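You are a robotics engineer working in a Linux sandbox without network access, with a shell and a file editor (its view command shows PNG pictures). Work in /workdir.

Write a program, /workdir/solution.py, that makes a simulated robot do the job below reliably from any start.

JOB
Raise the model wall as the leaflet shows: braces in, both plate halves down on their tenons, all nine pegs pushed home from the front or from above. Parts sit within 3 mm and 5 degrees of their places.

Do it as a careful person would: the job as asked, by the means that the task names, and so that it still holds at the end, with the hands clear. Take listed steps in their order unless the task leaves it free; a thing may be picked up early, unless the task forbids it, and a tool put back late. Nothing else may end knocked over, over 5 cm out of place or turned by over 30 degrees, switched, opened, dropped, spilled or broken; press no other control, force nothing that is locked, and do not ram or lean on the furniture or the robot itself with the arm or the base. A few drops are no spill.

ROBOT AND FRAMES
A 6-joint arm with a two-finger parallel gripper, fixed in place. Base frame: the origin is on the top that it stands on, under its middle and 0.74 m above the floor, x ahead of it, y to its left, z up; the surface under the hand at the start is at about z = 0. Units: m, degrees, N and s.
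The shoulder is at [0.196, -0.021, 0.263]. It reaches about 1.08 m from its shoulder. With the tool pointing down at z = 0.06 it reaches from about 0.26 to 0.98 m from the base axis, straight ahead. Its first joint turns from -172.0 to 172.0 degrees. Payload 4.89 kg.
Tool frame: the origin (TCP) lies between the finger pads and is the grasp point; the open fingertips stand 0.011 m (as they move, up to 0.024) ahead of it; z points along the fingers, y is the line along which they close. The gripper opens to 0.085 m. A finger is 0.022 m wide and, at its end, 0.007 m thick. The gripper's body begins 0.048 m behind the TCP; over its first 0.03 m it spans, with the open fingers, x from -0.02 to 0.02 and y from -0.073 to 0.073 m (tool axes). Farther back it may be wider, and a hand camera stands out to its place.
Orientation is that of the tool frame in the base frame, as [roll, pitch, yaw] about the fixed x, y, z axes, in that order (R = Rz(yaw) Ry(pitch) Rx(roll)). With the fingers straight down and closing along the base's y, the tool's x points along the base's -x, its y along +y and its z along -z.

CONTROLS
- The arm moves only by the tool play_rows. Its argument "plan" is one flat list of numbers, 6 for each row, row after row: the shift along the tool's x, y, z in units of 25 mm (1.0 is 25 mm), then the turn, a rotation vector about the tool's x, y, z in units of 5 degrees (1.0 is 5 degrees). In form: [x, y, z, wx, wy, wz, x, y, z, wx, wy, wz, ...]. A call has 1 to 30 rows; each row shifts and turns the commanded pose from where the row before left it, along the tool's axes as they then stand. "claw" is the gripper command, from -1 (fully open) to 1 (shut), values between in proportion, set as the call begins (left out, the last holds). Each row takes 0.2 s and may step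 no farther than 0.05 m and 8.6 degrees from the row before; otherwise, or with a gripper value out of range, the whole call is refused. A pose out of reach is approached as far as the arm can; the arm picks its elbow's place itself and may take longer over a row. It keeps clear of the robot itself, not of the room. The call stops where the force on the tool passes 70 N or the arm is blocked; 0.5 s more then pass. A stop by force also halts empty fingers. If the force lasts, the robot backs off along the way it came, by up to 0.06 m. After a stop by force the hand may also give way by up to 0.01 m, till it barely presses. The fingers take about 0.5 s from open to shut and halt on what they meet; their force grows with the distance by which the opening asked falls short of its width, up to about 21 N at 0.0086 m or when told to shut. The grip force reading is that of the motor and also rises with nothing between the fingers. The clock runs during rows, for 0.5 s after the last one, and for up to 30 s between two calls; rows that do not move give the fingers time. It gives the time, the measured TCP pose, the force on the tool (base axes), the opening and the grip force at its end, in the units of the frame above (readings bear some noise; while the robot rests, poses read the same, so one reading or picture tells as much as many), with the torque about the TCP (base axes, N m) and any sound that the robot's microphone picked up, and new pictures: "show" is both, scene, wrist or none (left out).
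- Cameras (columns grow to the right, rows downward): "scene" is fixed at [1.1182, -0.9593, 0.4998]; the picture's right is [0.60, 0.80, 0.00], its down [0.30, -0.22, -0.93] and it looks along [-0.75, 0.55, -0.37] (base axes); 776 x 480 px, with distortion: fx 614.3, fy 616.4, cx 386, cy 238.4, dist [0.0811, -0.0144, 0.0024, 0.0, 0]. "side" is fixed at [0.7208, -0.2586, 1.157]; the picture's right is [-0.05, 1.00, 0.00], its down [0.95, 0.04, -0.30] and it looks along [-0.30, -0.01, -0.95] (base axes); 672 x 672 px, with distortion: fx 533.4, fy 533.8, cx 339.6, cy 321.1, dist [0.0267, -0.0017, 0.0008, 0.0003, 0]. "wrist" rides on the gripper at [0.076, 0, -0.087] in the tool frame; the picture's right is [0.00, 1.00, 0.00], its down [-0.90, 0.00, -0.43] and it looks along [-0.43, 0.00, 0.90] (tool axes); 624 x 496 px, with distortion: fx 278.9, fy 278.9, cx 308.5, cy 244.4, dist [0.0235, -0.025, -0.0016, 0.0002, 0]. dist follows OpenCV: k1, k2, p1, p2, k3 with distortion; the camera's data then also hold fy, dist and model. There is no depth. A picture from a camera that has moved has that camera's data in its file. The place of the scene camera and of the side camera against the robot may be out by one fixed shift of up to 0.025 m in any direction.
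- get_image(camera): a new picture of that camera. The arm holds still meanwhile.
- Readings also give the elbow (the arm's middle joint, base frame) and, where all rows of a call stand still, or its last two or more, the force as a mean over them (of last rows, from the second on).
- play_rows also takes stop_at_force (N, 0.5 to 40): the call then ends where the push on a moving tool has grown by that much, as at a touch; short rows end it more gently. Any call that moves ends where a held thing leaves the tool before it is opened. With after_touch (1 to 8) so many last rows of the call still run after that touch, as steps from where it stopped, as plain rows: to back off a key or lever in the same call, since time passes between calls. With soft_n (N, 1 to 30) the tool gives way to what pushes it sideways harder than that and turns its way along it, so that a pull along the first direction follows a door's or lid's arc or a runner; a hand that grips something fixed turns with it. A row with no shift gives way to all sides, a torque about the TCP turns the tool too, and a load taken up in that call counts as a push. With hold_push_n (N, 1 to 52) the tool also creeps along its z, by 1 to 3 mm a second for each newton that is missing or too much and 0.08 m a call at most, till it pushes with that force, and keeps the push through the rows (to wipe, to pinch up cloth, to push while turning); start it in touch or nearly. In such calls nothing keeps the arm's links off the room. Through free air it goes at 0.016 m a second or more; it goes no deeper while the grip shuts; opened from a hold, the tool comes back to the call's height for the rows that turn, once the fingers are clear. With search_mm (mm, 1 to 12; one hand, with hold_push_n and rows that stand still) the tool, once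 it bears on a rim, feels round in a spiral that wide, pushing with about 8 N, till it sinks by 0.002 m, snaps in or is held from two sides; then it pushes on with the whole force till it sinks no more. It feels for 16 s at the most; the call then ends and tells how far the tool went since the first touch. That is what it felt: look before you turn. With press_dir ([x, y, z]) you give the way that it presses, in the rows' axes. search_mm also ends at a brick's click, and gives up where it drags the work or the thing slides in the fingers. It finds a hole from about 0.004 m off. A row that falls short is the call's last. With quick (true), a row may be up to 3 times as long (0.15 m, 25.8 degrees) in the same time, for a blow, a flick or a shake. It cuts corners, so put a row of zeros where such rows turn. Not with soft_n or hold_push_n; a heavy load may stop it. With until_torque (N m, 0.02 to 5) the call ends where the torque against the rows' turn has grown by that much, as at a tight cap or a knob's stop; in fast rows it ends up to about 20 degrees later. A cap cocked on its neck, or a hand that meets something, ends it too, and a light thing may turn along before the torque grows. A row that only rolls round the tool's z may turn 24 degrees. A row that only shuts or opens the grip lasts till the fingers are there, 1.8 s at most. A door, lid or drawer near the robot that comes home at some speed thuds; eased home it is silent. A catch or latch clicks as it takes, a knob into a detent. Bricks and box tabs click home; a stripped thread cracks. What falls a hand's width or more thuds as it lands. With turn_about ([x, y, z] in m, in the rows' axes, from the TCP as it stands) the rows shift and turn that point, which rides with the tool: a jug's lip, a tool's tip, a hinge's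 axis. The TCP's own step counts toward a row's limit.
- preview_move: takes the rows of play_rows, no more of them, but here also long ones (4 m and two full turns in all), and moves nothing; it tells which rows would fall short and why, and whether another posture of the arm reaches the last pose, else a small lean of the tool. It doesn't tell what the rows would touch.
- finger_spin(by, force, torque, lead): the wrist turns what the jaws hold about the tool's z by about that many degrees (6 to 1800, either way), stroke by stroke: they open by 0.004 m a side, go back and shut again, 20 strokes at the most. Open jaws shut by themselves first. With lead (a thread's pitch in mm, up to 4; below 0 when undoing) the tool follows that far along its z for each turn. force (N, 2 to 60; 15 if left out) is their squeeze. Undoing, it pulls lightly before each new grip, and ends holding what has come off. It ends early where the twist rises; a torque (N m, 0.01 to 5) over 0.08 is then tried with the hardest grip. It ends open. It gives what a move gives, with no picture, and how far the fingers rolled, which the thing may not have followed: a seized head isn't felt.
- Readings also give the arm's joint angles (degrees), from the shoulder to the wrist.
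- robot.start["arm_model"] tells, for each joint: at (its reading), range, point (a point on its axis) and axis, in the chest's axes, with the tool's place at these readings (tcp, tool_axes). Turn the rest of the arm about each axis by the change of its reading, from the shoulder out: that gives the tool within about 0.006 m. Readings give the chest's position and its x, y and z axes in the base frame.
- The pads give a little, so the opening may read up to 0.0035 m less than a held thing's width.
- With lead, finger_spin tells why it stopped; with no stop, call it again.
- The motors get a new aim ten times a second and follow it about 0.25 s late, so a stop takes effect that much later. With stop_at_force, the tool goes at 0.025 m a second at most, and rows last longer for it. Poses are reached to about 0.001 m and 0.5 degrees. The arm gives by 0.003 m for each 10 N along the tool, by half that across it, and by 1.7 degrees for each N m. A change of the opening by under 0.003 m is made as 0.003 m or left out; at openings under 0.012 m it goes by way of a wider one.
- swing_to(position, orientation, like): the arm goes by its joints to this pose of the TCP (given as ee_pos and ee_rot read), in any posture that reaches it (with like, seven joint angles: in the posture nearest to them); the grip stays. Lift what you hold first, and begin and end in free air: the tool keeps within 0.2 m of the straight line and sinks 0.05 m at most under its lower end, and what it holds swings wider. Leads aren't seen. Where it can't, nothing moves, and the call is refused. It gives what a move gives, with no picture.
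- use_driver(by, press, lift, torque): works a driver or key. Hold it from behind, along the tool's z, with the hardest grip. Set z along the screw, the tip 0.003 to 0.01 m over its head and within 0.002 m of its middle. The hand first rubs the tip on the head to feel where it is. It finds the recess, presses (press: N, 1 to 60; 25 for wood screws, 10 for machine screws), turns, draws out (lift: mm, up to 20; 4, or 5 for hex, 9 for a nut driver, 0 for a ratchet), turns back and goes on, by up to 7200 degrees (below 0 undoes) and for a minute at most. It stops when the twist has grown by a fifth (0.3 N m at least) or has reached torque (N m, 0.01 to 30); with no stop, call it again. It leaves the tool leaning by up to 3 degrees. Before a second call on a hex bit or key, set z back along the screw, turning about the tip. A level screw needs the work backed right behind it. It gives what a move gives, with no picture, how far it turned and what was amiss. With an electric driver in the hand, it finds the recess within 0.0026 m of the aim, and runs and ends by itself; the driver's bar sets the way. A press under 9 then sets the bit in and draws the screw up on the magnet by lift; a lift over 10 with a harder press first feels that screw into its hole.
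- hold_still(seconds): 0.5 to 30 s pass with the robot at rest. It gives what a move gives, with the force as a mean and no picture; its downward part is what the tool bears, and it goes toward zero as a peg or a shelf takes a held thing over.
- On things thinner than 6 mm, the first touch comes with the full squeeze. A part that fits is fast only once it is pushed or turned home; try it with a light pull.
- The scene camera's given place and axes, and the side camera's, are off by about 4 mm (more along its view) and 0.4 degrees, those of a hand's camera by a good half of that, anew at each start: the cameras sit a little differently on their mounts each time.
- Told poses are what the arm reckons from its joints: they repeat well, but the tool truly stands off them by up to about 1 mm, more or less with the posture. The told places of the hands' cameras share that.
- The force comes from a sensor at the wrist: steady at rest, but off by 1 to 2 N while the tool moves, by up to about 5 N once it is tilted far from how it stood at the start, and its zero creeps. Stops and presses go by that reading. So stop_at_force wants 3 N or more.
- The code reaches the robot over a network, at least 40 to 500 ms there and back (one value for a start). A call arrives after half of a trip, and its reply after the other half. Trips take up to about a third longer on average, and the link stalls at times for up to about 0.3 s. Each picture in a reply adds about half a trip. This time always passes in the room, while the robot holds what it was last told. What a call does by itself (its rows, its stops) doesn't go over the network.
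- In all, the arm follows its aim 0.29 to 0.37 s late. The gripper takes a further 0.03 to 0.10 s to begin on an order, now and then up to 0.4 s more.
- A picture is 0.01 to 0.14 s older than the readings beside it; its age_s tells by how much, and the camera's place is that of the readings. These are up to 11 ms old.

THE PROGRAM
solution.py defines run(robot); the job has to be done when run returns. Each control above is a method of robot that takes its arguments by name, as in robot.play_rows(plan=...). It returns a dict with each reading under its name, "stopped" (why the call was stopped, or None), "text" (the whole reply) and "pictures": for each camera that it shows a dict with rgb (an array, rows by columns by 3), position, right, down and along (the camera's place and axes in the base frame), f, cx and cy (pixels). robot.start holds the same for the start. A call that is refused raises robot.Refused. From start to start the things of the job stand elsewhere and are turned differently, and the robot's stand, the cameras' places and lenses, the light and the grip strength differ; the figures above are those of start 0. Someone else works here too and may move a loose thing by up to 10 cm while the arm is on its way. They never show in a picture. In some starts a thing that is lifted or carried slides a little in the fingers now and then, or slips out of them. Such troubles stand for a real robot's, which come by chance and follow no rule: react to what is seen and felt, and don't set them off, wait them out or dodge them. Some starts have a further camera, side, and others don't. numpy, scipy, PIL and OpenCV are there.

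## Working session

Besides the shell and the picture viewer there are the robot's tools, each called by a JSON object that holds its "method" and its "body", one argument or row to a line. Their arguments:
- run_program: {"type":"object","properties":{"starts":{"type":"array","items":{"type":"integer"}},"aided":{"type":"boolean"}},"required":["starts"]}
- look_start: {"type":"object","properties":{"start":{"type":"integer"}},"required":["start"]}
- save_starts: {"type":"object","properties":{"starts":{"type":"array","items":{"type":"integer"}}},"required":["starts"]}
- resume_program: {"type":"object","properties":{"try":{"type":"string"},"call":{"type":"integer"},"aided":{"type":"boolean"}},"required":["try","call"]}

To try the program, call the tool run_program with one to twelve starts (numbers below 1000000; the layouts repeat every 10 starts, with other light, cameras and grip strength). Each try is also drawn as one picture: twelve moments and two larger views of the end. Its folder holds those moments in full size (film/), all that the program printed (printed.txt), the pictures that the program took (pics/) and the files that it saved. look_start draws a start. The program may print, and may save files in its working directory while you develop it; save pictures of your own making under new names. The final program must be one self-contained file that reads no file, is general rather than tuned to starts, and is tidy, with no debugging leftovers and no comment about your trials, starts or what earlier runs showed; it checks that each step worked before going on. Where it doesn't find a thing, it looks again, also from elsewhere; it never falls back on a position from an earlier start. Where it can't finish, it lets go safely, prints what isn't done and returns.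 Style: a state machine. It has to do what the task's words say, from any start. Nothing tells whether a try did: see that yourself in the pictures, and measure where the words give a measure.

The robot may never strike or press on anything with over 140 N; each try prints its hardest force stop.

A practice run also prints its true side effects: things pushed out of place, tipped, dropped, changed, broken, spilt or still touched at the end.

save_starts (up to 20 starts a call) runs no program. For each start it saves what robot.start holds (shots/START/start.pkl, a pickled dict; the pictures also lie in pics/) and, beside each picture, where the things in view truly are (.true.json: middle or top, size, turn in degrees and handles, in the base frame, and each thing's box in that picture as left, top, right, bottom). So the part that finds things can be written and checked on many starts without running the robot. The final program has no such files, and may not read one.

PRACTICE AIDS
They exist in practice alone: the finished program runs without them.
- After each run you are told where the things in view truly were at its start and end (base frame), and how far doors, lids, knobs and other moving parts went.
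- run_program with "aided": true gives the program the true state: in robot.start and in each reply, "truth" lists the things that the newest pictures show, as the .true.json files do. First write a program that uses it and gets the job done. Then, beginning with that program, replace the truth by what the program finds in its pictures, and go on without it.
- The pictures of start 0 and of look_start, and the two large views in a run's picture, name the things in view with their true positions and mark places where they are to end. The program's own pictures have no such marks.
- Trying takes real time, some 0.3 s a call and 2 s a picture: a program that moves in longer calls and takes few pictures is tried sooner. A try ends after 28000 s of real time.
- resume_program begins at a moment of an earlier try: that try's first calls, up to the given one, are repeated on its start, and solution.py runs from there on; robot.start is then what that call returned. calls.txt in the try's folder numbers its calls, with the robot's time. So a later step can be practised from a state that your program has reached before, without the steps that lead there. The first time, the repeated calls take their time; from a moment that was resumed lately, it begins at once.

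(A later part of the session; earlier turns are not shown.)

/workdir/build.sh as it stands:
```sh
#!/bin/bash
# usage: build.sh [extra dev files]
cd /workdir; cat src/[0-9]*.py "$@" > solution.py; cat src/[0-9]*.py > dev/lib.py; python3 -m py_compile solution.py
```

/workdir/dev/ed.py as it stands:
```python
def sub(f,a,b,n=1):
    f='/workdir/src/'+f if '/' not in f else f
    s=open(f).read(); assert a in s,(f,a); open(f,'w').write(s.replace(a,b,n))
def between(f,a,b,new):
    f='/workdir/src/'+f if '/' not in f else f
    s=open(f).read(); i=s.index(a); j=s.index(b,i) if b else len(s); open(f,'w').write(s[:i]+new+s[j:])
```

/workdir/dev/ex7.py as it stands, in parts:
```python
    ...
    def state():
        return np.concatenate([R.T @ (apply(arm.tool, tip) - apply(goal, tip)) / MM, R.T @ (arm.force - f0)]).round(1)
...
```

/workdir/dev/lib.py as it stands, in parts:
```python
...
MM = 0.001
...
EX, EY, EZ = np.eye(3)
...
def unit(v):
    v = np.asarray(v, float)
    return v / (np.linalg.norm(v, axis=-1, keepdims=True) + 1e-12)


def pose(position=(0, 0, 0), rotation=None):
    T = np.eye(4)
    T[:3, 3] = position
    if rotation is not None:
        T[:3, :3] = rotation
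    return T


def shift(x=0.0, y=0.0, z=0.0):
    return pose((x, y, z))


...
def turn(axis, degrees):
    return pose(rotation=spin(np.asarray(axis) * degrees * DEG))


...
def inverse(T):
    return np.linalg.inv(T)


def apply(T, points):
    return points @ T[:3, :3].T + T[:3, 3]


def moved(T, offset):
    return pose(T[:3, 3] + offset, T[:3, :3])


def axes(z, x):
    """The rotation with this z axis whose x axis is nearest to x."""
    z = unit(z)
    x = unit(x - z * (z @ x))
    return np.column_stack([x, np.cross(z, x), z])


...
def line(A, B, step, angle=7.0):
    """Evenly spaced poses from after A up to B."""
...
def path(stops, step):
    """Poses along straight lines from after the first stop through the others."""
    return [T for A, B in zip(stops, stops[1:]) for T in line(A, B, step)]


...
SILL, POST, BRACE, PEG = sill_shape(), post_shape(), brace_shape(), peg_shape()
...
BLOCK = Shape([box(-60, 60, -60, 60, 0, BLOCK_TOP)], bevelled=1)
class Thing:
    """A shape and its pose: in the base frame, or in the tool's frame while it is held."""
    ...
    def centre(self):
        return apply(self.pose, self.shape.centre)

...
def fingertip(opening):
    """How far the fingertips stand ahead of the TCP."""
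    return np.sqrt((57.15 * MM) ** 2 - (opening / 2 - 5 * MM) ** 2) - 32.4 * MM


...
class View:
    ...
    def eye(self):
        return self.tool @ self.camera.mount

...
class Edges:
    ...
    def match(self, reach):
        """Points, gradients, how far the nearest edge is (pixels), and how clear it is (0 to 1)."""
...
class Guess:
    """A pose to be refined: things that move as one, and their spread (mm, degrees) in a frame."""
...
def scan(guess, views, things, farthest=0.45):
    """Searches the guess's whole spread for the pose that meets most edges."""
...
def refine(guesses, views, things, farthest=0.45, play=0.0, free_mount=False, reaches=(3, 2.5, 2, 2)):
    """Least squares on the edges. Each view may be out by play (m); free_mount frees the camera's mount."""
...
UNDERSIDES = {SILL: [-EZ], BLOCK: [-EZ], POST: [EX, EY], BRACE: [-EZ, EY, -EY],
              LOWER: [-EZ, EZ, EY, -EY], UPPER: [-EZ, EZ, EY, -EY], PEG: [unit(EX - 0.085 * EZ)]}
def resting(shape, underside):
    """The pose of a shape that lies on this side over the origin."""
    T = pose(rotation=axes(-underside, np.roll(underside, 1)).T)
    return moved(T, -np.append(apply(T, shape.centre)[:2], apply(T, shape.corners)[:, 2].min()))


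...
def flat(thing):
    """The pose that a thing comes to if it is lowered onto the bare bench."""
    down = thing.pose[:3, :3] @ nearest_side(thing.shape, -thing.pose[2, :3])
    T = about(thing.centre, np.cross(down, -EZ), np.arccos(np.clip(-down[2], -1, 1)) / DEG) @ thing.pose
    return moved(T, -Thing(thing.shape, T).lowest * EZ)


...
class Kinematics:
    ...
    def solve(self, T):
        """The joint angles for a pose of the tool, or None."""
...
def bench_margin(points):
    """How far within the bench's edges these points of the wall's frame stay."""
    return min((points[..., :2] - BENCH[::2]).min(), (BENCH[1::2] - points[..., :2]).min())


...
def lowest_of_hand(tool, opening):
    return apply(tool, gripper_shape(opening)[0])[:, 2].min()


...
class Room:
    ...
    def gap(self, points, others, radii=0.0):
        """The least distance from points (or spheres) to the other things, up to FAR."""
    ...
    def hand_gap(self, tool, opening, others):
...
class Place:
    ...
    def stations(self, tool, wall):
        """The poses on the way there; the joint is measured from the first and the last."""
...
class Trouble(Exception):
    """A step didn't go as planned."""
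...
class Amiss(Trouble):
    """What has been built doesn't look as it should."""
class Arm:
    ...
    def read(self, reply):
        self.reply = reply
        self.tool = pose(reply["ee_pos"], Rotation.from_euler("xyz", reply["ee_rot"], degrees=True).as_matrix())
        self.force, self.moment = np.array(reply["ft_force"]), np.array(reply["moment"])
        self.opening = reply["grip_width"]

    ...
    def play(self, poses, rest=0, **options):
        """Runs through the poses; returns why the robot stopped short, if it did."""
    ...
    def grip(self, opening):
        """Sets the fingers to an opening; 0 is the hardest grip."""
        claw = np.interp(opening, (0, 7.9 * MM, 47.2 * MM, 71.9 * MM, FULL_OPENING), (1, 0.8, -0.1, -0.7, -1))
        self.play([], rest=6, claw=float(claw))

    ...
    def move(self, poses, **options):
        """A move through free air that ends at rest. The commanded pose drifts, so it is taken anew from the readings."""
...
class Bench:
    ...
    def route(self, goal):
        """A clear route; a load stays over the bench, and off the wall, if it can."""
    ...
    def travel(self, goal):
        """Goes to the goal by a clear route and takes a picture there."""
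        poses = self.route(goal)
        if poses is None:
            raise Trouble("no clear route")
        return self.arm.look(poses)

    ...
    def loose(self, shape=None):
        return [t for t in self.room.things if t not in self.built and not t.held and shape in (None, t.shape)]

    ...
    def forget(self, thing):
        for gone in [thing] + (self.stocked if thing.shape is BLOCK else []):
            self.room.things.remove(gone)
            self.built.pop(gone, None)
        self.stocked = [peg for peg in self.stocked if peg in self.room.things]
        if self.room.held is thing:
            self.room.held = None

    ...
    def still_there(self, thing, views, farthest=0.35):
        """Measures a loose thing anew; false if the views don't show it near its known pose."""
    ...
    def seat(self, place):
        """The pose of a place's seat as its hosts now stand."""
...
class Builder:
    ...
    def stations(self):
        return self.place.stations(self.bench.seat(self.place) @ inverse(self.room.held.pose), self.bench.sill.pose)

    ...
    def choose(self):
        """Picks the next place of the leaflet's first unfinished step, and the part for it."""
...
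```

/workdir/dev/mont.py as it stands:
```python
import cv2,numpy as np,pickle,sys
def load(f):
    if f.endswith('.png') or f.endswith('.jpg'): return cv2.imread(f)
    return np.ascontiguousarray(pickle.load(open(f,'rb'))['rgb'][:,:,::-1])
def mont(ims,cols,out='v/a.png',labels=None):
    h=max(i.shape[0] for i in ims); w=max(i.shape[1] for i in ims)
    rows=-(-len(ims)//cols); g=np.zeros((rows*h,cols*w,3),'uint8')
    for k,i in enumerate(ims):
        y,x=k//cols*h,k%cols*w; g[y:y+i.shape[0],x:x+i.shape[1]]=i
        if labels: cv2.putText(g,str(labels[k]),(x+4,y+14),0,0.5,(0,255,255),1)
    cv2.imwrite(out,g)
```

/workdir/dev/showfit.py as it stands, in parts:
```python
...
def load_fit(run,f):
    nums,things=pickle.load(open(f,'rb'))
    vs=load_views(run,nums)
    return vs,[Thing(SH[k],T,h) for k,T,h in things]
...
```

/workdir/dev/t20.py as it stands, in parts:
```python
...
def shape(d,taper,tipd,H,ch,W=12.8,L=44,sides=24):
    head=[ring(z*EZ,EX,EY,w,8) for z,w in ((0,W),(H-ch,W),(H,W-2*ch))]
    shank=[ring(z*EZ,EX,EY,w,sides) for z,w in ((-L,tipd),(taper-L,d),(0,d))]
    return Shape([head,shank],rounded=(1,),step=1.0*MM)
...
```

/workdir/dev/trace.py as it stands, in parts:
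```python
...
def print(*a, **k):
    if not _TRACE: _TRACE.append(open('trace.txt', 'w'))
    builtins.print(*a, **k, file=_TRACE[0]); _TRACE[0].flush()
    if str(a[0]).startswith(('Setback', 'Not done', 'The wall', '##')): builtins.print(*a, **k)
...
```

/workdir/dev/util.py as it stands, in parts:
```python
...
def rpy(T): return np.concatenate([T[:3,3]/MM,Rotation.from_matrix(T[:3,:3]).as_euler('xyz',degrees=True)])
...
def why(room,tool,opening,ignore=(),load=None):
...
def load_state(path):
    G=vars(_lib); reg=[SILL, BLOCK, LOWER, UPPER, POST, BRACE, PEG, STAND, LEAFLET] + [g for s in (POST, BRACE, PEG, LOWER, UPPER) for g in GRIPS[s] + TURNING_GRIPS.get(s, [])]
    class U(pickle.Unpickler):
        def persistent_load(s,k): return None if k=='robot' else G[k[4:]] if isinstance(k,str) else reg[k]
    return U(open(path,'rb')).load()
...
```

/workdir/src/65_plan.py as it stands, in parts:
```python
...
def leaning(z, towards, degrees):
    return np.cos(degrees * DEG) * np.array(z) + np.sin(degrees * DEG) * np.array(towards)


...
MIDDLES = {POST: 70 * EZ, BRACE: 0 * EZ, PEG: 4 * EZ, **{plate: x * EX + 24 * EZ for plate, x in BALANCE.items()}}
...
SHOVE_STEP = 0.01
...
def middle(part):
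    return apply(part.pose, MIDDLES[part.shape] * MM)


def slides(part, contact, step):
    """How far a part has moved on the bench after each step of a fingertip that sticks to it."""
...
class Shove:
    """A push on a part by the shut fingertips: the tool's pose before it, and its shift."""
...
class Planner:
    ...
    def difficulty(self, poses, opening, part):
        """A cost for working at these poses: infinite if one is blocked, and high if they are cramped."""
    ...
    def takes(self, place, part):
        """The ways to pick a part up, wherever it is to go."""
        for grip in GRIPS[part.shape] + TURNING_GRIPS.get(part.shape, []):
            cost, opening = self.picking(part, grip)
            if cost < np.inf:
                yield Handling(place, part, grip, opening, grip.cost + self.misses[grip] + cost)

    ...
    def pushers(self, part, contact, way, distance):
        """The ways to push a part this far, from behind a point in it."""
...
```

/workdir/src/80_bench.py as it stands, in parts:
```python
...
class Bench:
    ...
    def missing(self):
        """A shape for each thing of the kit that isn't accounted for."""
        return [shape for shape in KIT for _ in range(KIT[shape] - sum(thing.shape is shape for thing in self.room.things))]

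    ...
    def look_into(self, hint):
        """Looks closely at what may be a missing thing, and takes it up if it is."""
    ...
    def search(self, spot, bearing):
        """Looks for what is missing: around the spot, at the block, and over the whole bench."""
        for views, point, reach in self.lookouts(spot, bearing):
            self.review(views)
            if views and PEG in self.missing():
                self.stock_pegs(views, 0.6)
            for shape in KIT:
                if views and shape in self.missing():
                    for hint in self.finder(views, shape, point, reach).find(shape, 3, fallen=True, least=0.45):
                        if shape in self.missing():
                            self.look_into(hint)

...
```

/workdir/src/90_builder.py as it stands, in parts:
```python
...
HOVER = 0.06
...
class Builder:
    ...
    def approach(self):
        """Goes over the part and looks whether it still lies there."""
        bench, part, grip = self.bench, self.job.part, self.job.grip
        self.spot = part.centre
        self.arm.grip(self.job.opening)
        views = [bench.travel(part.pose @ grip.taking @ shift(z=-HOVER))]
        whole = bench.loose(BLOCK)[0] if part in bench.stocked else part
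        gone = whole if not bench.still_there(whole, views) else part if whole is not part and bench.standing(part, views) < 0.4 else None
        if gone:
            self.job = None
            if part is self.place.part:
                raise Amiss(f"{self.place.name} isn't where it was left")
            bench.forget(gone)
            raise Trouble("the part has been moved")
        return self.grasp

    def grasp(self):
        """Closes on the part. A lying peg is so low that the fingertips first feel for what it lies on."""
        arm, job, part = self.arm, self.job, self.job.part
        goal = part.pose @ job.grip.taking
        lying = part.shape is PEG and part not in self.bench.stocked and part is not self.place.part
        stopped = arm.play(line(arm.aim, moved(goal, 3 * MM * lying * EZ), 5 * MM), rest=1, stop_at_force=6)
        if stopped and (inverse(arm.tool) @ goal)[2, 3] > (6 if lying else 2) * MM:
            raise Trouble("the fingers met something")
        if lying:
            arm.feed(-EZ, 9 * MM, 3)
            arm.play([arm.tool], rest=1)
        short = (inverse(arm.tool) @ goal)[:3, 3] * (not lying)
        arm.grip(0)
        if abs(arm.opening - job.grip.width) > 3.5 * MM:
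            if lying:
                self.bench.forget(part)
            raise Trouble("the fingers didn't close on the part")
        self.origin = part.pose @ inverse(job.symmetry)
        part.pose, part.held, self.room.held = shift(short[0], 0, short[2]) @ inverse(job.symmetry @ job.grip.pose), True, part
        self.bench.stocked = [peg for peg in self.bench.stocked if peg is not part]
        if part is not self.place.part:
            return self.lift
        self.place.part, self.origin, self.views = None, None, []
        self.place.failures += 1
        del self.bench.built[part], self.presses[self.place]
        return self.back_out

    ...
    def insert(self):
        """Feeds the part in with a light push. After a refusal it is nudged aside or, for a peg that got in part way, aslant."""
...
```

View /workdir/v/a.png

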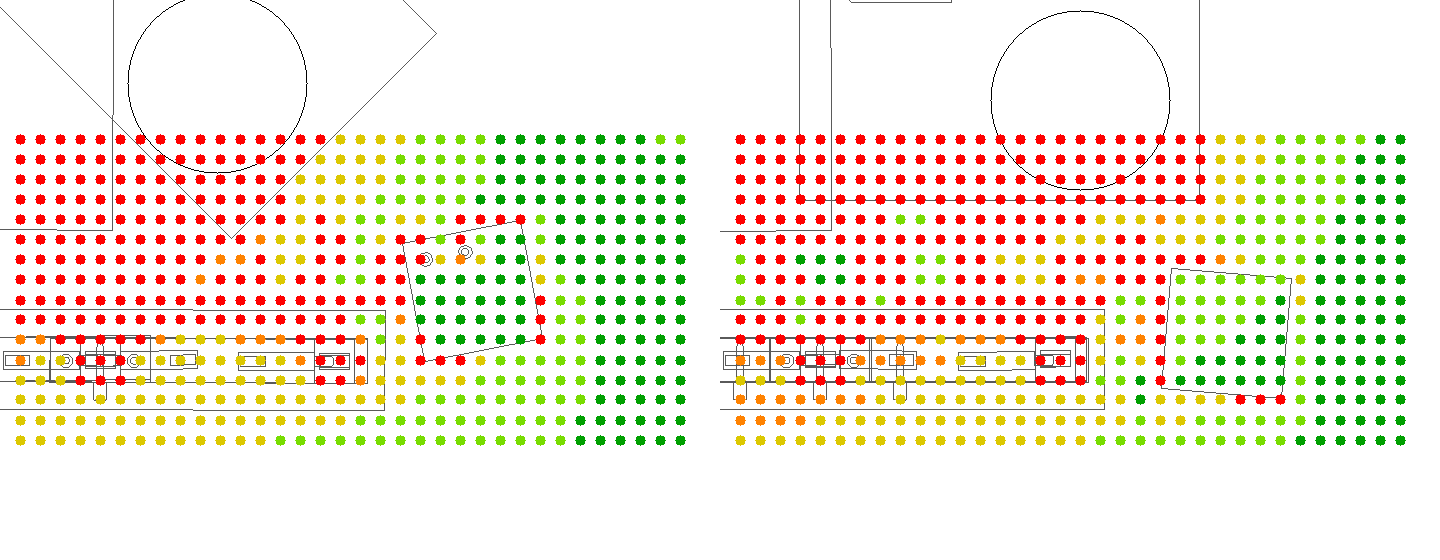

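```bash
cd /workdir; grep -nE "find peg.*-3[89][0-9] +2[01][0-9]" runs/031_start55/trace.txt | head -4 | cut -c1-220; sed -n 606,640p runs/031_start55/trace.txt | cut -c1-200
```

```text
842:    find peg v[295] ['[-381  200    6  -52   81  120] s0.75', '[-430  209    6   12   86 -177] s0.62', '[-433  242    5  -18   85  152] s0.60'] others [69.8 67.  62.8 59.8] 2s
845:    find peg v[300, 301] ['[-389  213    7  -97   88 -110] s0.69'] others [57.5 55.3 55.  51.6] 3s
    DROP peg at [ 380   29   90    0    0 -124]
 Setback in lift: dropped on purpose
 ##   [peg 1] call 846, 6 s and 45 mm into the state, tool [380  29 124]
recover [peg 1] call 846 t 1722
search [peg 1] call 846 t 1722
    fit block v[207] [-0.2  0.1  0.6 -0.4  0.   0. ] s0.82 n976 
    fit peg v[207] [-4.1  1.2  0.6 -0.  -0.   0.4] s0.46 n155 
    fit peg v[207] [ 0.  0. -0. -0.  0.  0.] s0.48 n80 
    fit peg v[207] [ 0.2  0.  -0.  -0.   0.   0. ] s0.10 n95 
    find peg v[207] ['[ 381   29   67 -177   -1   66] s0.79', '[308  15   8 -18  85 -91] s0.66', '[324  14  56 152  31   5] s0.49'] others [78.7 47.1 31.   0. ] 3s
    find peg v[208, 209] [] others [61.7 61.7 61.7 61.7] 5s
    find peg v[210, 211] [] others [65.3  0.   0.   0. ] 2s
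    find peg v[212, 213] [] others [61.4 50.4 50.4 50.2] 6s
    fit block v[214] [-0.1  0.4 -0.2  0.1 -0.2  0. ] s0.74 n1103 
    fit peg v[214, 215] [-0.2 -0.5  0.2 -0.  -0.3 -0.1] s0.73 n275 
    fit peg v[214, 215] [ 1.7 -0.4  0.2 -0.1 -0.2  0.1] s0.18 n275 
    find peg v[214, 215] ['[308  14   8   3  83 -70] s0.76'] others [37.5 37.5 37.5 37.5] 5s
    find peg v[216, 217] [] others [0. 0. 0. 0.] 3s
    fit block v[218] [ 0.6  0.2  0.1 -0.   0.1  0.1] s0.80 n1485 
    fit peg v[218, 219, 220, 221] [ 0.1 -0.  -0.2 -0.  -0.2  0.1] s0.27 n240 
    find peg v[218, 219, 220, 221] ['[313   1  18 179   0 159] s0.79', '[308  40   6   5  85 106] s0.50'] others [78.9 78.9 78.9 74.4] 8s
    find peg v[222, 223] [] others [58.6 54.8 49.  49. ] 3s
    find peg v[224, 225] ['[308  14   7  -2  83 -75] s0.66'] others [44.4 38.8  0.   0. ] 3s
choose [peg 1] call 884 t 1804
    job peg 1 [380  29  51   0   0 -79] cost 0.8  2s
approach [peg 1] call 884 t 1804
    fit block v[226] [-0.5 -0.4 -0.7  0.3  0.2 -0.2] s0.72 n1338 
    fit peg v[226] [ 0.  -0.1 -0.2  0.   0.1 -0.1] s0.70 n77 
grasp [peg 1] call 887 t 1816
    width 12.8
lift [peg 1] call 889 t 1822
    fit peg held v[227] [-1.2  0.3  0.7  0.1  0.1 -0.1] s0.92 n169 
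carry [peg 1] call 891 t 1825
    fit peg held v[228] [ 0.5  0.   0.1  0.1 -0.2 -0.1] s0.88 n166 
    fit wall v[228] [ 1.4 -0.4 -0.8  0.   0.4 -0.1] s0.68 n888 
```

```bash
cd /workdir; export OMP_NUM_THREADS=1 OPENBLAS_NUM_THREADS=1; cat dev/views.py; python3 dev/views.py 031_start55 300 301 216 224
```

```text
from util import *
# python3 dev/views.py RUN n n n ...
run=sys.argv[1]; ims=[]
for n in sys.argv[2:]:
    d=pickle.load(open(f'/workdir/runs/{run}/view{int(n):03d}.pkl','rb')); im=np.ascontiguousarray(d['picture']['rgb'][:400,62:562,::-1])
    cv2.putText(im,n,(5,20),0,0.7,(0,255,255),2); ims.append(im)
while len(ims)%3: ims.append(ims[0]*0)
cv2.imwrite('/workdir/v/a.png',np.vstack([np.hstack(ims[i:i+3]) for i in range(0,len(ims),3)]))
```

View /workdir/v/a.png

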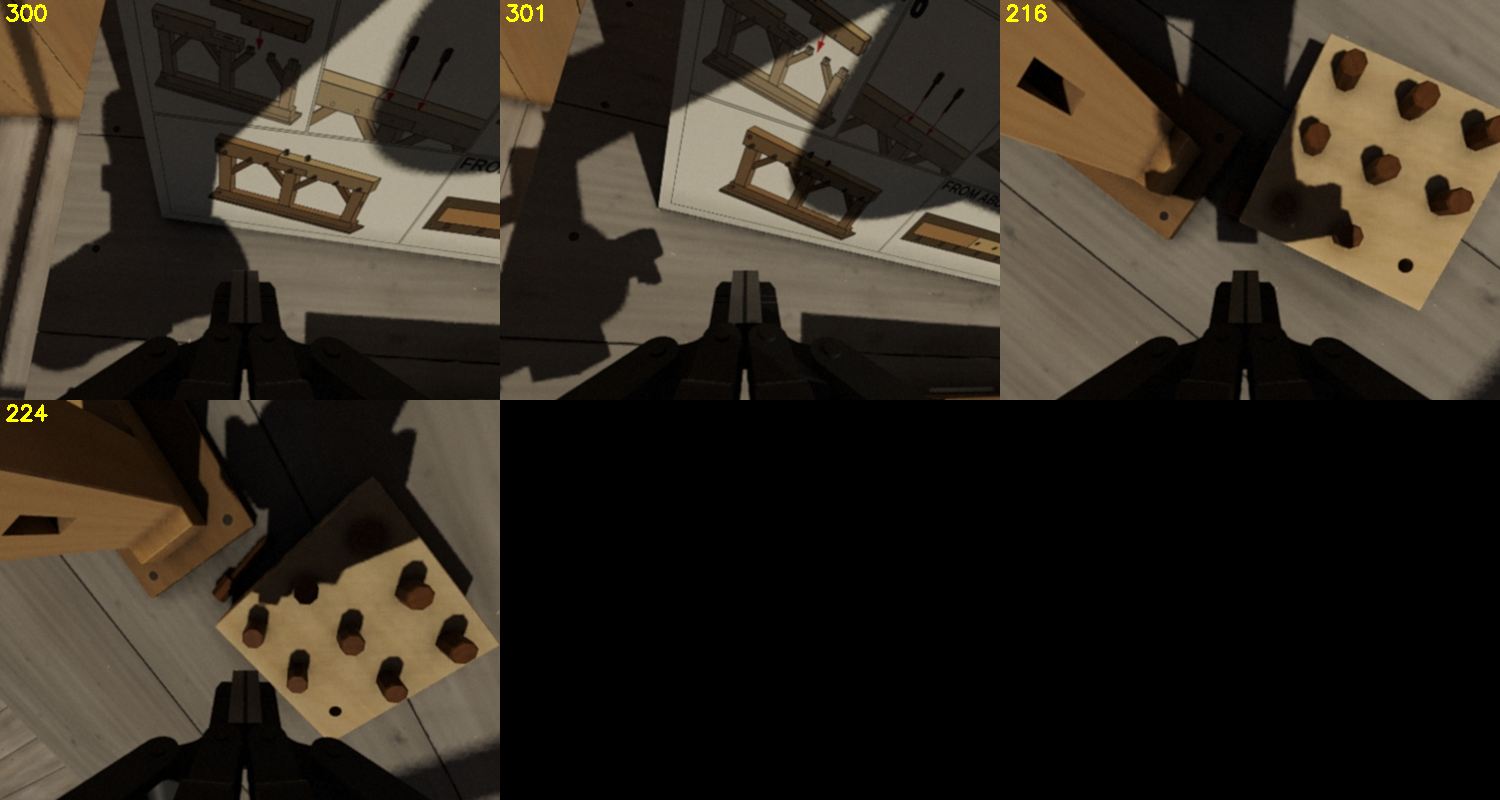

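```bash
cd /workdir; export OMP_NUM_THREADS=1 OPENBLAS_NUM_THREADS=1; python3 - <<'EOF'
import sys; sys.path.insert(0,'dev')
from ed import *
between('65_plan.py','    def pushers(self',None,'''    def pushers(self, part, contact, way, distance):
        """The ways to push a part this far, from behind a point in it."""
        across = np.cross(EZ, way)
        leans = [(0, 0)] + list(itertools.product((20, 40, 55), range(0, 360, 45)))
        for (lean, bearing), roll in itertools.product(leans, range(0, 360, 45 if part.shape is PEG else 90)):
            tool = pose(contact, axes(leaning(-EZ, leaning(way, across, bearing), lean), leaning(way, across, roll))) @ shift(z=-fingertip(0))
            if self.room.kinematics.solve(tool) is None:
                continue
            tool = moved(tool, (max(part.lowest + 2.5 * MM, contact[2] - 6 * MM) - lowest_of_hand(tool, 0)) * EZ)
            while (gap := self.room.hand_gap(tool, 0, [part])) < 3 * MM:
                tool = moved(tool, -(4 * MM - gap) * way)
            stroke = (distance + gap) * way
            cost = self.difficulty([tool, *line(tool, moved(tool, stroke), 0.02), *line(tool, tool @ shift(z=-0.06), 0.03)], 0, part)
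            if cost < np.inf:
                yield Shove(part, tool, stroke, cost + abs(lean) / 40)

    def freeing(self, place, part, contact, way):
        """How far a part has to be pushed at this point till it can be picked up, or None. A peg slides along what it meets."""
        lying, others = part.pose, [thing for thing in self.room.things + self.room.fixtures if thing is not part]
        outline = MIDDLES[PEG][None] * MM if part.shape is PEG else part.shape.outline

        def room(motion):
            points = apply(motion @ lying, outline)
            return np.array([self.room.gap(points, others), bench_margin(apply(inverse(self.wall), points))])

        least, freed = np.minimum(room(np.eye(4)), (0, 0.03)) - 4 * MM, []
        for count, motion in enumerate(slides(part, contact, SHOVE_STEP * way), 1):
            if count > 18 or len(freed) == 3 or (room(motion) < least).any():
                break
            part.pose = motion @ flat(part)
            if count > 2 and self.room.gap(apply(part.pose, part.shape.outline), others) > -4 * MM and any(self.takes(place, part)):
                freed.append(count * SHOVE_STEP)
            part.pose = lying
        return max(freed, default=None)

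    def shoving(self, place, part, rng):
        """A push after which a part could be picked up, or None. Chance varies it, as parts go astray when pushed."""
        length = unit(part.pose[:3, part.shape.half.argmax()] * (1, 1, 0) + 1e-6 * EX)
        pushes = [(0, 0), (180, 0), *itertools.product((90, -90, 65, -65, 115, -115), (0, 0.4, -0.4, 0.8, -0.8))]
        options = []
        for angle, along in itertools.product(range(0, 360, 15), [0]) if part.shape is PEG else pushes:
            way = leaning(length, np.cross(EZ, length), angle)
            contact = middle(part) + along * part.shape.half.max() * length
            distance = any(self.pushers(part, contact, way, 0.02)) and self.freeing(place, part, contact, way)
            for shove in itertools.islice(self.pushers(part, contact, way, distance), 4) if distance else ():
                options.append((shove.cost + 10 * distance + abs(along) + 0.5 * (angle % 90 > 0) + rng.uniform(), shove))
        return min(options, key=lambda option: option[0], default=(0, None))[1]
''')
between('90_builder.py','        bench.travel(moved(shove.tool, HOVER * EZ))','        return self.search\n\n    def search','''        bench.travel(shove.tool @ shift(z=-HOVER))
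        if not arm.play(line(arm.aim, shove.tool, 5 * MM), rest=1, stop_at_force=6):
            arm.play(line(arm.aim, moved(shove.tool, shove.stroke), 5 * MM), rest=1, stop_at_force=15)
            self.spot = self.spot + arm.tool[:3, 3] - shove.tool[:3, 3]
        behind = moved(arm.aim, -3 * MM * unit(shove.stroke))
        bench.forget(shove.part)
        arm.move(path([arm.aim, behind, behind @ shift(z=-HOVER)], 0.01))
''')
EOF
./build.sh; (python3 dev/t44.py runs/031_start55/state0884.pkl  > /tmp/a.txt 2>&1 &  python3 dev/t44.py $(ls runs/031_start59/state* | tail -1)  > /tmp/b.txt 2>&1; wait); cat /tmp/a.txt /tmp/b.txt | grep -v "^peg"
```

```text
[('peg 1', False), ('peg 2', False), ('peg 3', False), ('peg 4', False), ('peg 5', False), ('peg 6', False), ('peg 7', False), ('peg 8', False), ('peg 9', False)]
block [372.  68.   1.  -0.   0. -79.] False
[308.  14.   7.  -2.  83. -75.] restock None 1s | best None 1s | restage None 1s | shove None 51s
[('peg 8', False), ('peg 9', False)]
block [407.  27.  -0.   0.   0.  -5.] False
[206. -56.   8. -12.  82. 166.] restock 7.4 2s
[325.  13.   5.  62.  85.  -1.] restock None 1s | best None 0s | restage None 1s | shove None 34s
```

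```bash
cd /workdir; export OMP_NUM_THREADS=1 OPENBLAS_NUM_THREADS=1; cat > dev/t46.py <<'EOF'
from util import *
b=load_state(sys.argv[1]); bench=b.bench; room=b.room; W=bench.wall
place=[p for p in b.places if not p.home][0]; pl=b.planner
part=[t for t in bench.loose(PEG) if t not in bench.stocked][-1]
print(np.round(rpy(inverse(W)@pose(middle(part)))), np.round(W[:3,:3].T@part.pose[:3,2],2))
for angle in range(0,360,15):
    way=W[:3,:3]@leaning(EX,EY,angle); contact=middle(part)
    ps=[len(list(pl.pushers(part,contact,way,d))) for d in (0.0,0.02,0.05)]
    d=pl.freeing(place,part,contact,way) if ps[0] else None
    print(angle,ps,d,d and len(list(pl.pushers(part,contact,way,d))),flush=True)
EOF
(python3 dev/t46.py runs/031_start55/state0884.pkl  > /tmp/a.txt 2>&1 &  python3 dev/t46.py $(ls runs/031_start59/state* | tail -1)  > /tmp/b.txt 2>&1; wait); paste /tmp/a.txt /tmp/b.txt
```

```text
[ 309.   10.    7.   -0.    0. -135.] [ 0.3  -0.95  0.12]	[327.   9.   5.  -0.   0. -90.] [ 0.45 -0.89  0.04]
0 [0, 0, 0] None None	0 [4, 0, 0] None None
15 [0, 0, 0] None None	15 [8, 0, 0] None None
30 [1, 0, 0] None None	30 [3, 2, 0] None None
45 [1, 0, 0] None None	45 [10, 0, 0] None None
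60 [6, 0, 0] None None	60 [10, 0, 0] None None
75 [27, 1, 0] None None	75 [10, 4, 0] None None
90 [26, 6, 0] None None	90 [4, 0, 0] 0.11 0
105 [19, 0, 0] 0.15 0	105 [0, 0, 0] None None
120 [11, 0, 0] 0.17 0	120 [0, 0, 0] None None
135 [2, 0, 0] None None	135 [0, 0, 0] None None
150 [0, 0, 0] None None	150 [0, 0, 0] None None
165 [0, 0, 0] None None	165 [0, 0, 0] None None
180 [0, 0, 0] None None	180 [0, 0, 0] None None
195 [0, 0, 0] None None	195 [0, 0, 0] None None
210 [0, 0, 0] None None	210 [0, 0, 0] None None
225 [0, 0, 0] None None	225 [0, 0, 0] None None
240 [0, 0, 0] None None	240 [0, 0, 0] None None
255 [0, 0, 0] None None	255 [0, 0, 0] None None
270 [0, 0, 0] None None	270 [0, 0, 0] None None
285 [0, 0, 0] None None	285 [0, 0, 0] None None
300 [0, 0, 0] None None	300 [2, 0, 0] 0.11 0
315 [0, 0, 0] None None	315 [0, 0, 0] None None
330 [0, 0, 0] None None	330 [4, 0, 0] None None
345 [0, 0, 0] None None	345 [1, 0, 0] None None
```

```bash
cd /workdir; export OMP_NUM_THREADS=1 OPENBLAS_NUM_THREADS=1; cat > dev/t47.py <<'EOF'
from util import *
b=load_state(sys.argv[1]); bench=b.bench; room=b.room; W=bench.wall
place=[p for p in b.places if not p.home][0]; pl=b.planner
for t in bench.loose(PEG):
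    if t not in bench.stocked: bench.forget(t)
block=bench.loose(BLOCK)[0]; B=block.pose
rng=np.random.default_rng(0); n=0
while n<14:
    x,y,yaw=rng.uniform(.285,.345),rng.uniform(-.04,.1),rng.uniform(0,360)
    peg=Thing(PEG,W@shift(x,y)@turn(EZ,yaw)@resting(PEG,UNDERSIDES[PEG][0]))
    if room.gap(apply(peg.pose,PEG.outline),room.things)<0: continue
    n+=1; room.things.append(peg); out=[]
    for d in (0,.02,.04,.3):
        mv=[block]+bench.stocked; old=[t.pose for t in mv]
        for t in mv: t.pose=moved(t.pose,W[:3,0]*d)
        out.append(len(list(pl.takes(place,peg))))
        for t,T in zip(mv,old): t.pose=T
    print(round(x*1e3),round(y*1e3),round(yaw),out,flush=True); room.things.remove(peg)
EOF
(python3 dev/t47.py runs/031_start55/state0884.pkl  > /tmp/a.txt 2>&1 &  python3 dev/t47.py $(ls runs/031_start59/state* | tail -1)  > /tmp/b.txt 2>&1; wait); paste /tmp/a.txt /tmp/b.txt; python3 - <<'EOF'
import sys; sys.path.insert(0,'/workdir/dev')
from util import *
L=pickle.load(open('/workdir/dev/layouts.pkl','rb'))
for k in range(10):
    W=L[k][0][1]; print(k,np.round(rpy(inverse(W)@L[k][1][1])))
EOF
```

```text
336 -35 263 [8, 6, 6, 10]	323 -2 15 [0, 0, 0, 0]
296 81 195 [0, 4, 9, 14]	321 62 196 [0, 0, 0, 0]
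303 19 10 [0, 2, 4, 6]	336 -35 263 [0, 2, 3, 4]
292 54 233 [0, 0, 0, 5]	296 81 195 [0, 0, 0, 0]
305 -19 162 [0, 0, 0, 4]	303 19 10 [0, 0, 0, 0]
309 -12 33 [12, 12, 14, 16]	292 54 233 [0, 0, 0, 0]
341 -24 262 [2, 2, 2, 6]	322 14 359 [0, 1, 1, 2]
287 62 221 [0, 0, 5, 9]	314 85 336 [0, 0, 0, 0]
289 78 24 [0, 0, 1, 2]	321 7 141 [0, 0, 2, 6]
306 20 348 [0, 2, 2, 2]	290 77 283 [0, 0, 0, 0]
302 42 199 [0, 1, 3, 5]	299 83 21 [0, 0, 0, 0]
342 -22 311 [6, 6, 7, 11]	305 -19 162 [0, 0, 2, 4]
316 -28 353 [14, 14, 16, 16]	309 -12 33 [2, 2, 2, 2]
319 -39 278 [6, 6, 6, 6]	297 92 131 [0, 0, 0, 0]
0 [427.  29.   0.   0.  -0. -86.]
1 [434.  29.  -1.   0.   0. 155.]
2 [409.   5.   0.   0.  -0.  88.]
3 [416.  55.   1.   0.   0.  93.]
4 [432.  -0.   1.   0.  -0. -28.]
5 [372.  68.   0.  -0.   0. -79.]
6 [412.  51.   1.   0.   0. -82.]
7 [421.  65.   1.  -0.  -0. -85.]
8 [429.  -4.   0.  -0.  -0.  -8.]
9 [407.  27.   0.  -0.   0. 175.]
```

```bash
cd /workdir; export OMP_NUM_THREADS=1 OPENBLAS_NUM_THREADS=1; python3 - <<'EOF'
import sys; sys.path.insert(0,'dev')
from ed import *
sub('65_plan.py','''            stroke = (distance + gap) * way
            cost = self.difficulty([tool, *line(tool, moved(tool, stroke), 0.02), *line(tool, tool @ shift(z=-0.06), 0.03)], 0, part)
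''','''            stroke = (distance + gap) * way
            stops = [tool @ shift(z=-0.06), tool, moved(tool, stroke), moved(tool, stroke) @ shift(z=-0.06)]
            cost = self.difficulty(stops[1:2] + path(stops, 0.025) + stops[:1], 0, part)
''')
sub('80_bench.py','''                        if shape in self.missing():
                            self.look_into(hint)''','''                        if shape in self.missing() and self.room.gap(hint.centre[None], self.room.fixtures) > 0:
                            self.look_into(hint)''')
EOF
./build.sh; cat dev/showfit.py dev/t41.py
```

```text
from util import *
def load_fit(run,f):
    nums,things=pickle.load(open(f,'rb'))
    vs=load_views(run,nums)
    return vs,[Thing(SH[k],T,h) for k,T,h in things]
if __name__=='__main__':
    run=sys.argv[1]; ims=[]
    for pat in sys.argv[2:]:
        for f in sorted(glob.glob(f'/workdir/runs/{run}/fit{pat}*.pkl')):
            vs,things=load_fit(run,f)
            ims+=[overlay(v,things,1.3,farthest=.4) for v in vs]
    while len(ims)%2: ims.append(ims[0]*0)
    cv2.imwrite('/workdir/v/a.png',np.vstack([np.hstack(ims[i:i+2]) for i in range(0,len(ims),2)]))
from showfit import *
run='030_start41'
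ims=[]
for n in (121,131,133,141,145):
    vs,things=load_fit(run,f'runs/{run}/fit{n}_f.pkl')
    wall=[t for t in things if t.shape is SILL][0].pose; W=inverse(wall)
    known=[t for t in things if not (t.shape is PEG and abs(t.pose[2,2])<0.9 and t.centre[2]<0.1)]
    t0=time.time()
    f=PegFinder(vs,known,wall,BENCH)
    log={}
    fit=f.fit
    def logged(*a,**k):
        s,t=fit(*a,**k); log[t]=s; return s,t
    f.fit=logged
    r=f.find(PEG,3,fallen=True,least=0.45)
    print(n,[(rpy(W@t.pose).round(0),round(log[t],2)) for t in r],np.round(sorted(log.values(),reverse=True)[:5],2),'%.0fs'%(time.time()-t0))
    ims.append(np.hstack([overlay(vs[0],r,1),cv2.cvtColor((np.nan_to_num(f.maps[0])*127+128).astype(np.uint8),cv2.COLOR_GRAY2BGR)]))
cv2.imwrite('v/a.png',np.vstack([ims[0],ims[1],ims[3]]))
```

```bash
cd /workdir; export OMP_NUM_THREADS=1 OPENBLAS_NUM_THREADS=1; cat > dev/t48.py <<'EOF'
from showfit import *
import re
def fit(things,views,all_,frame,spread,farthest=.35):
    g=Guess(things,frame,spread); scan(g,views,all_,farthest+.1); refine([g],views,all_,farthest); return g
for run in sys.argv[1:]:
    lines=open(f'runs/{run}/trace.txt').read().split('\n'); state=''; R=collections.defaultdict(list)
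    for l in lines[:2500]:
        if not l.startswith(' '): state=l
        m=re.match(r'    fit peg( held)? v\[([\d, ]+)\].* s([\d.]+) n(\d+)',l)
        if not m: continue
        n=int(m[2].split(',')[-1]); st=state.split()[0]
        if st not in('lift','carry','present','insert','check','approach'): continue
        vs,things=load_fit(run,f'runs/{run}/fit{n:03d}_x.pkl')
        if m[1]:
            peg=[t for t in things if t.held]
            if not peg: continue
            g=fit(peg,vs[-1:],things,shift(z=fingertip(vs[-1].opening)-.01),(1.5,.5,1.5,.5,1.5,.5)); R[st].append((float(m[3]),g.support,g.samples))
        elif st=='check':
            pegs=[t for t in things if t.shape is PEG and t.centre[2]>.15]
            peg=min(pegs,key=lambda t:np.linalg.norm(t.centre-vs[-1].tool[:3,3]))
            g=fit([peg],vs,things,peg.pose,(.4,.4,2,1,1,1)); R[st].append((float(m[3]),g.support,g.samples))
        elif st=='approach':
            B=[t for t in things if t.shape is BLOCK][0].pose
            for i,j in itertools.product((-1,0,1),repeat=2):
                T=B@shift(i*.04,j*.04,.05); have=[t for t in things if t.shape is PEG and np.linalg.norm(t.pose[:3,3]-T[:3,3])<.005]
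                near=np.linalg.norm(T[:3,3]-(vs[-1].tool@shift(z=.06))[:3,3])<.02
                if near or not have:
                    g=fit([Thing(PEG,have[0].pose if have else T)],vs,things,T,(.5,)*6,.7); R['standing' if have else 'empty'].append((float(m[3]),g.support,g.samples))
    print(run)
    for k,v in R.items():
        v=np.array(v); print('  ',k,len(v),'old min/med %.2f %.2f'%(v[:,0].min(),np.median(v[:,0])),'new',np.round(np.percentile(v[:,1],(0,10,50,90,100)),2),'n min',v[:,2].min())
EOF
(python3 dev/t48.py 030_start43 031_start53 031_start58  > /tmp/a.txt 2>&1 &  python3 dev/t48.py 030_start45 030_start48 031_start54 > /tmp/b.txt 2>&1; wait); cat /tmp/a.txt /tmp/b.txt
```

```text
030_start43
   lift 9 old min/med 0.77 0.87 new [0.8  0.8  0.89 0.94 0.94] n min 134.0
   carry 9 old min/med 0.83 0.89 new [0.85 0.86 0.92 0.96 0.98] n min 133.0
   present 9 old min/med 0.83 0.89 new [0.84 0.88 0.9  0.95 0.98] n min 135.0
   insert 19 old min/med 0.39 0.67 new [0.49 0.49 0.77 0.85 0.9 ] n min 30.0
   check 12 old min/med 0.51 0.72 new [0.62 0.72 0.88 0.94 0.95] n min 101.0
   empty 36 old min/med 0.58 0.73 new [0.   0.09 0.16 0.28 0.48] n min 59.0
031_start53
   lift 5 old min/med 0.77 0.89 new [0.88 0.88 0.91 0.93 0.94] n min 135.0
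   carry 3 old min/med 0.80 0.83 new [0.85 0.87 0.95 0.95 0.95] n min 135.0
   present 3 old min/med 0.79 0.89 new [0.94 0.94 0.94 0.96 0.97] n min 135.0
   insert 5 old min/med 0.50 0.77 new [0.65 0.69 0.78 0.78 0.78] n min 32.0
   check 3 old min/med 0.54 0.70 new [0.29 0.38 0.76 0.8  0.81] n min 108.0
   empty 141 old min/med 0.31 0.52 new [0.   0.   0.   0.   0.52] n min 0.0
031_start58
   lift 10 old min/med 0.76 0.94 new [0.87 0.87 0.96 0.98 0.99] n min 132.0
   carry 9 old min/med 0.83 0.92 new [0.9  0.91 0.96 0.98 0.99] n min 132.0
   present 9 old min/med 0.81 0.94 new [0.93 0.93 0.96 0.98 0.98] n min 132.0
   insert 11 old min/med 0.60 0.90 new [0.78 0.79 0.89 0.96 0.96] n min 37.0
   check 15 old min/med 0.60 0.74 new [0.62 0.65 0.86 0.93 0.95] n min 98.0
   empty 41 old min/med 0.70 0.85 new [0.   0.05 0.22 0.32 0.4 ] n min 6.0
030_start45
   lift 9 old min/med 0.76 0.86 new [0.73 0.77 0.89 0.96 0.98] n min 131.0
   carry 9 old min/med 0.79 0.92 new [0.81 0.82 0.94 0.96 0.96] n min 130.0
   present 9 old min/med 0.87 0.92 new [0.86 0.89 0.94 0.97 0.97] n min 130.0
   insert 13 old min/med 0.47 0.77 new [0.48 0.48 0.74 0.89 0.94] n min 35.0
   check 15 old min/med 0.51 0.64 new [0.7  0.73 0.8  0.92 0.95] n min 106.0
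   empty 36 old min/med 0.57 0.80 new [0.02 0.11 0.21 0.3  0.36] n min 36.0
030_start48
   lift 9 old min/med 0.90 0.93 new [0.88 0.9  0.94 0.96 0.96] n min 132.0
   carry 9 old min/med 0.83 0.92 new [0.8  0.85 0.92 0.96 0.97] n min 133.0
   present 9 old min/med 0.82 0.93 new [0.81 0.87 0.95 0.96 0.97] n min 132.0
   insert 13 old min/med 0.48 0.78 new [0.56 0.56 0.7  0.95 0.96] n min 38.0
   check 14 old min/med 0.43 0.75 new [0.61 0.66 0.82 0.88 0.93] n min 96.0
   empty 36 old min/med 0.78 0.86 new [0.01 0.09 0.22 0.31 0.4 ] n min 16.0
031_start54
   lift 16 old min/med 0.46 0.91 new [0.67 0.67 0.94 0.96 0.99] n min 133.0
   carry 13 old min/med 0.68 0.85 new [0.84 0.88 0.96 0.98 0.99] n min 131.0
   present 12 old min/med 0.75 0.91 new [0.91 0.91 0.97 0.98 0.99] n min 131.0
   insert 50 old min/med 0.14 0.70 new [0.56 0.68 0.92 0.96 0.96] n min 23.0
   check 13 old min/med 0.29 0.74 new [0.25 0.54 0.82 0.87 0.92] n min 54.0
   empty 79 old min/med 0.69 0.84 new [0.   0.   0.17 0.32 0.6 ] n min 0.0
```

```bash
cd /workdir; export OMP_NUM_THREADS=1 OPENBLAS_NUM_THREADS=1; sed -i 's/near=np.linalg.norm(T\[:3,3\]-(vs\[-1\].tool@shift(z=.06))\[:3,3\])<.02/near=np.linalg.norm((T[:3,3]-(vs[-1].tool@shift(z=.06))[:3,3])[:2])<.02/; s/if st not in(.*): continue/if st!="approach": continue/' dev/t48.py; (python3 dev/t48.py 030_start43 031_start53 031_start58  > /tmp/a.txt 2>&1 &  python3 dev/t48.py 030_start45 030_start48 031_start54 > /tmp/b.txt 2>&1; wait); cat /tmp/a.txt /tmp/b.txt
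```

```text
030_start43
   standing 9 old min/med 0.58 0.75 new [0.63 0.73 0.8  0.92 0.93] n min 47.0
   empty 36 old min/med 0.58 0.73 new [0.   0.09 0.16 0.28 0.48] n min 59.0
031_start53
   standing 5 old min/med 0.31 0.74 new [0.24 0.45 0.78 0.94 0.99] n min 53.0
   empty 141 old min/med 0.31 0.52 new [0.   0.   0.   0.   0.52] n min 0.0
031_start58
   standing 9 old min/med 0.70 0.82 new [0.66 0.67 0.81 0.99 1.  ] n min 49.0
   empty 41 old min/med 0.70 0.85 new [0.   0.05 0.22 0.32 0.4 ] n min 6.0
030_start45
   standing 9 old min/med 0.57 0.78 new [0.65 0.67 0.86 0.95 1.  ] n min 45.0
   empty 36 old min/med 0.57 0.80 new [0.02 0.11 0.21 0.3  0.36] n min 36.0
030_start48
   standing 9 old min/med 0.78 0.88 new [0.75 0.78 0.88 0.95 0.95] n min 57.0
   empty 36 old min/med 0.78 0.86 new [0.01 0.09 0.22 0.31 0.4 ] n min 16.0
031_start54
   standing 9 old min/med 0.69 0.85 new [0.73 0.73 0.89 0.94 0.99] n min 60.0
   empty 79 old min/med 0.69 0.84 new [0.   0.   0.17 0.32 0.6 ] n min 0.0
```

```bash
cd /workdir; export OMP_NUM_THREADS=1 OPENBLAS_NUM_THREADS=1; python3 - <<'EOF'
import sys; sys.path.insert(0,'dev')
from ed import *
between('90_builder.py','        gone = whole if not','        return self.grasp','''        if not bench.still_there(whole, views):
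            self.job = None
            if part is self.place.part:
                raise Amiss(f"{self.place.name} isn't where it was left")
            bench.forget(whole)
            raise Trouble("the part has been moved")
''')
sub('90_builder.py','''            if lying:
                self.bench.forget(part)
            raise Trouble("the fingers didn't close''','''            if part.shape is PEG and part is not self.place.part:
                self.bench.forget(part)
            raise Trouble("the fingers didn't close''')
EOF
./build.sh; grep -n -B6 -A3 "no clear route" runs/031_start55/trace.txt | head -60 | cut -c1-170; grep -c "no clear route" runs/03[01]*/trace.txt
```

```text
684-    fit upper v[237] [ 1.1 -0.1 -0.5  0.3  0.3 -0.3] s0.87 n493 [ 1.1  0.7  0.4  0.3  0.3 -0.3]
685-    fit peg v[237] [-0.3 -0.1 -2.6  0.9 -0.2  0.3] s0.70 n137 [ 0.7 -0.3 -2.4  0.9 -0.2  0.3]
686-    lacking -2.6
687-choose [peg 2] call 964 t 1941
688-    job peg 3 [341  22  50   0   0 -79] cost 0.9  7s
689-approach [peg 3] call 964 t 1941
690: Setback in approach: no clear route
691- ##   [peg 3] call 965, 8 s and 0 mm into the state, tool [ 34   1 314]
692-recover [peg 3] call 965 t 1949
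693-search [peg 3] call 965 t 1949
--
700-    fit peg v[239] [ 0.1 -0.1 -0.1  0.1  0.2 -0. ] s0.56 n65 
701-grasp [peg 3] call 971 t 1973
702-    width 12.8
703-lift [peg 3] call 973 t 1979
704-    fit peg held v[240] [-0.6  0.3  0.2  0.3 -0.2 -0.1] s0.91 n168 
705-carry [peg 3] call 975 t 1982
706: Setback in carry: no clear route
707- ##   [peg 3] call 975, 0 s and 0 mm into the state, tool [340  22 139]
708-recover [peg 3] call 975 t 1982
709-set_down [peg 3] call 976 t 1985
runs/030_start41/trace.txt:0
runs/030_start42/trace.txt:0
runs/030_start43/trace.txt:0
runs/030_start45/trace.txt:0
runs/030_start48/trace.txt:0
runs/031_start50/trace.txt:0
runs/031_start51/trace.txt:0
runs/031_start52/trace.txt:0
runs/031_start53/trace.txt:0
runs/031_start54/trace.txt:0
runs/031_start55/trace.txt:2
runs/031_start56/trace.txt:0
runs/031_start57/trace.txt:0
runs/031_start58/trace.txt:0
runs/031_start59/trace.txt:0
```

```bash
cd /workdir; export OMP_NUM_THREADS=1 OPENBLAS_NUM_THREADS=1; cat > dev/t49.py <<'EOF'
from util import *
b=load_state(sys.argv[1]); bench=b.bench; room=b.room; W=bench.wall; arm=b.arm
b.squared=True
arm.can_follow=lambda poses:True
nxt=b.choose(); job=b.job; print(nxt.__name__,job.place.name,np.round(rpy(inverse(W)@job.part.pose)),job.cost)
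def go(goal,name):
    t0=time.time(); r=bench.route(goal)
    if r is None: print(name,'NONE %.1fs'%(time.time()-t0),why(room,arm.aim,arm.opening,load=room.held),why(room,goal,arm.opening,load=room.held))
    else: print(name,len(r),'%.1fs'%(time.time()-t0),[np.round(apply(inverse(W),T[:3,3])*1e3).astype(int).tolist() for T in r[::4]])
    arm.aim=goal
arm.opening=job.opening
T=job.part.pose@job.grip.taking
go(T@shift(z=-.06),'approach')
part=job.part; part.pose=inverse(job.symmetry@job.grip.pose); part.held=True; room.held=part; arm.opening=job.grip.width; arm.aim=moved(T,.06*EZ)
go(job.place.stations(W@job.place.seat@inverse(part.pose),W)[0],'carry')
EOF
python3 dev/t49.py runs/031_start55/state0964.pkl; python3 dev/t49.py runs/031_start55/state0968.pkl;
```

```text
approach peg 3 [341.  22.  50.   0.   0. -79.] 0.8510772240607869
approach 47 3.9s [[34, 0, 333], [34, 0, 407], [22, -12, 499], [-1, -36, 607], [41, -127, 603], [140, -217, 564], [271, -268, 531], [414, -271, 502], [552, -225, 478], [550, -161, 372], [481, -92, 256], [390, -17, 169]]
carry 37 8.7s [[351, 25, 146], [395, 27, 210], [427, -7, 321], [387, -56, 372], [281, -75, 363], [156, -83, 371], [15, -88, 384], [-136, -92, 390], [-192, -110, 307], [-215, -132, 198]]
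approach peg 3 [341.  22.  51.   0.   0. -79.] 0.8473985999601907
approach 20 0.2s [[378, -24, 321], [387, -36, 393], [392, -42, 480], [389, -61, 351], [367, -34, 222]]
carry 38 1.5s [[351, 14, 141], [388, -19, 150], [421, -57, 164], [449, -99, 182], [336, -164, 157], [209, -189, 161], [80, -187, 193], [-50, -170, 243], [-182, -142, 296], [-215, -133, 226]]
```

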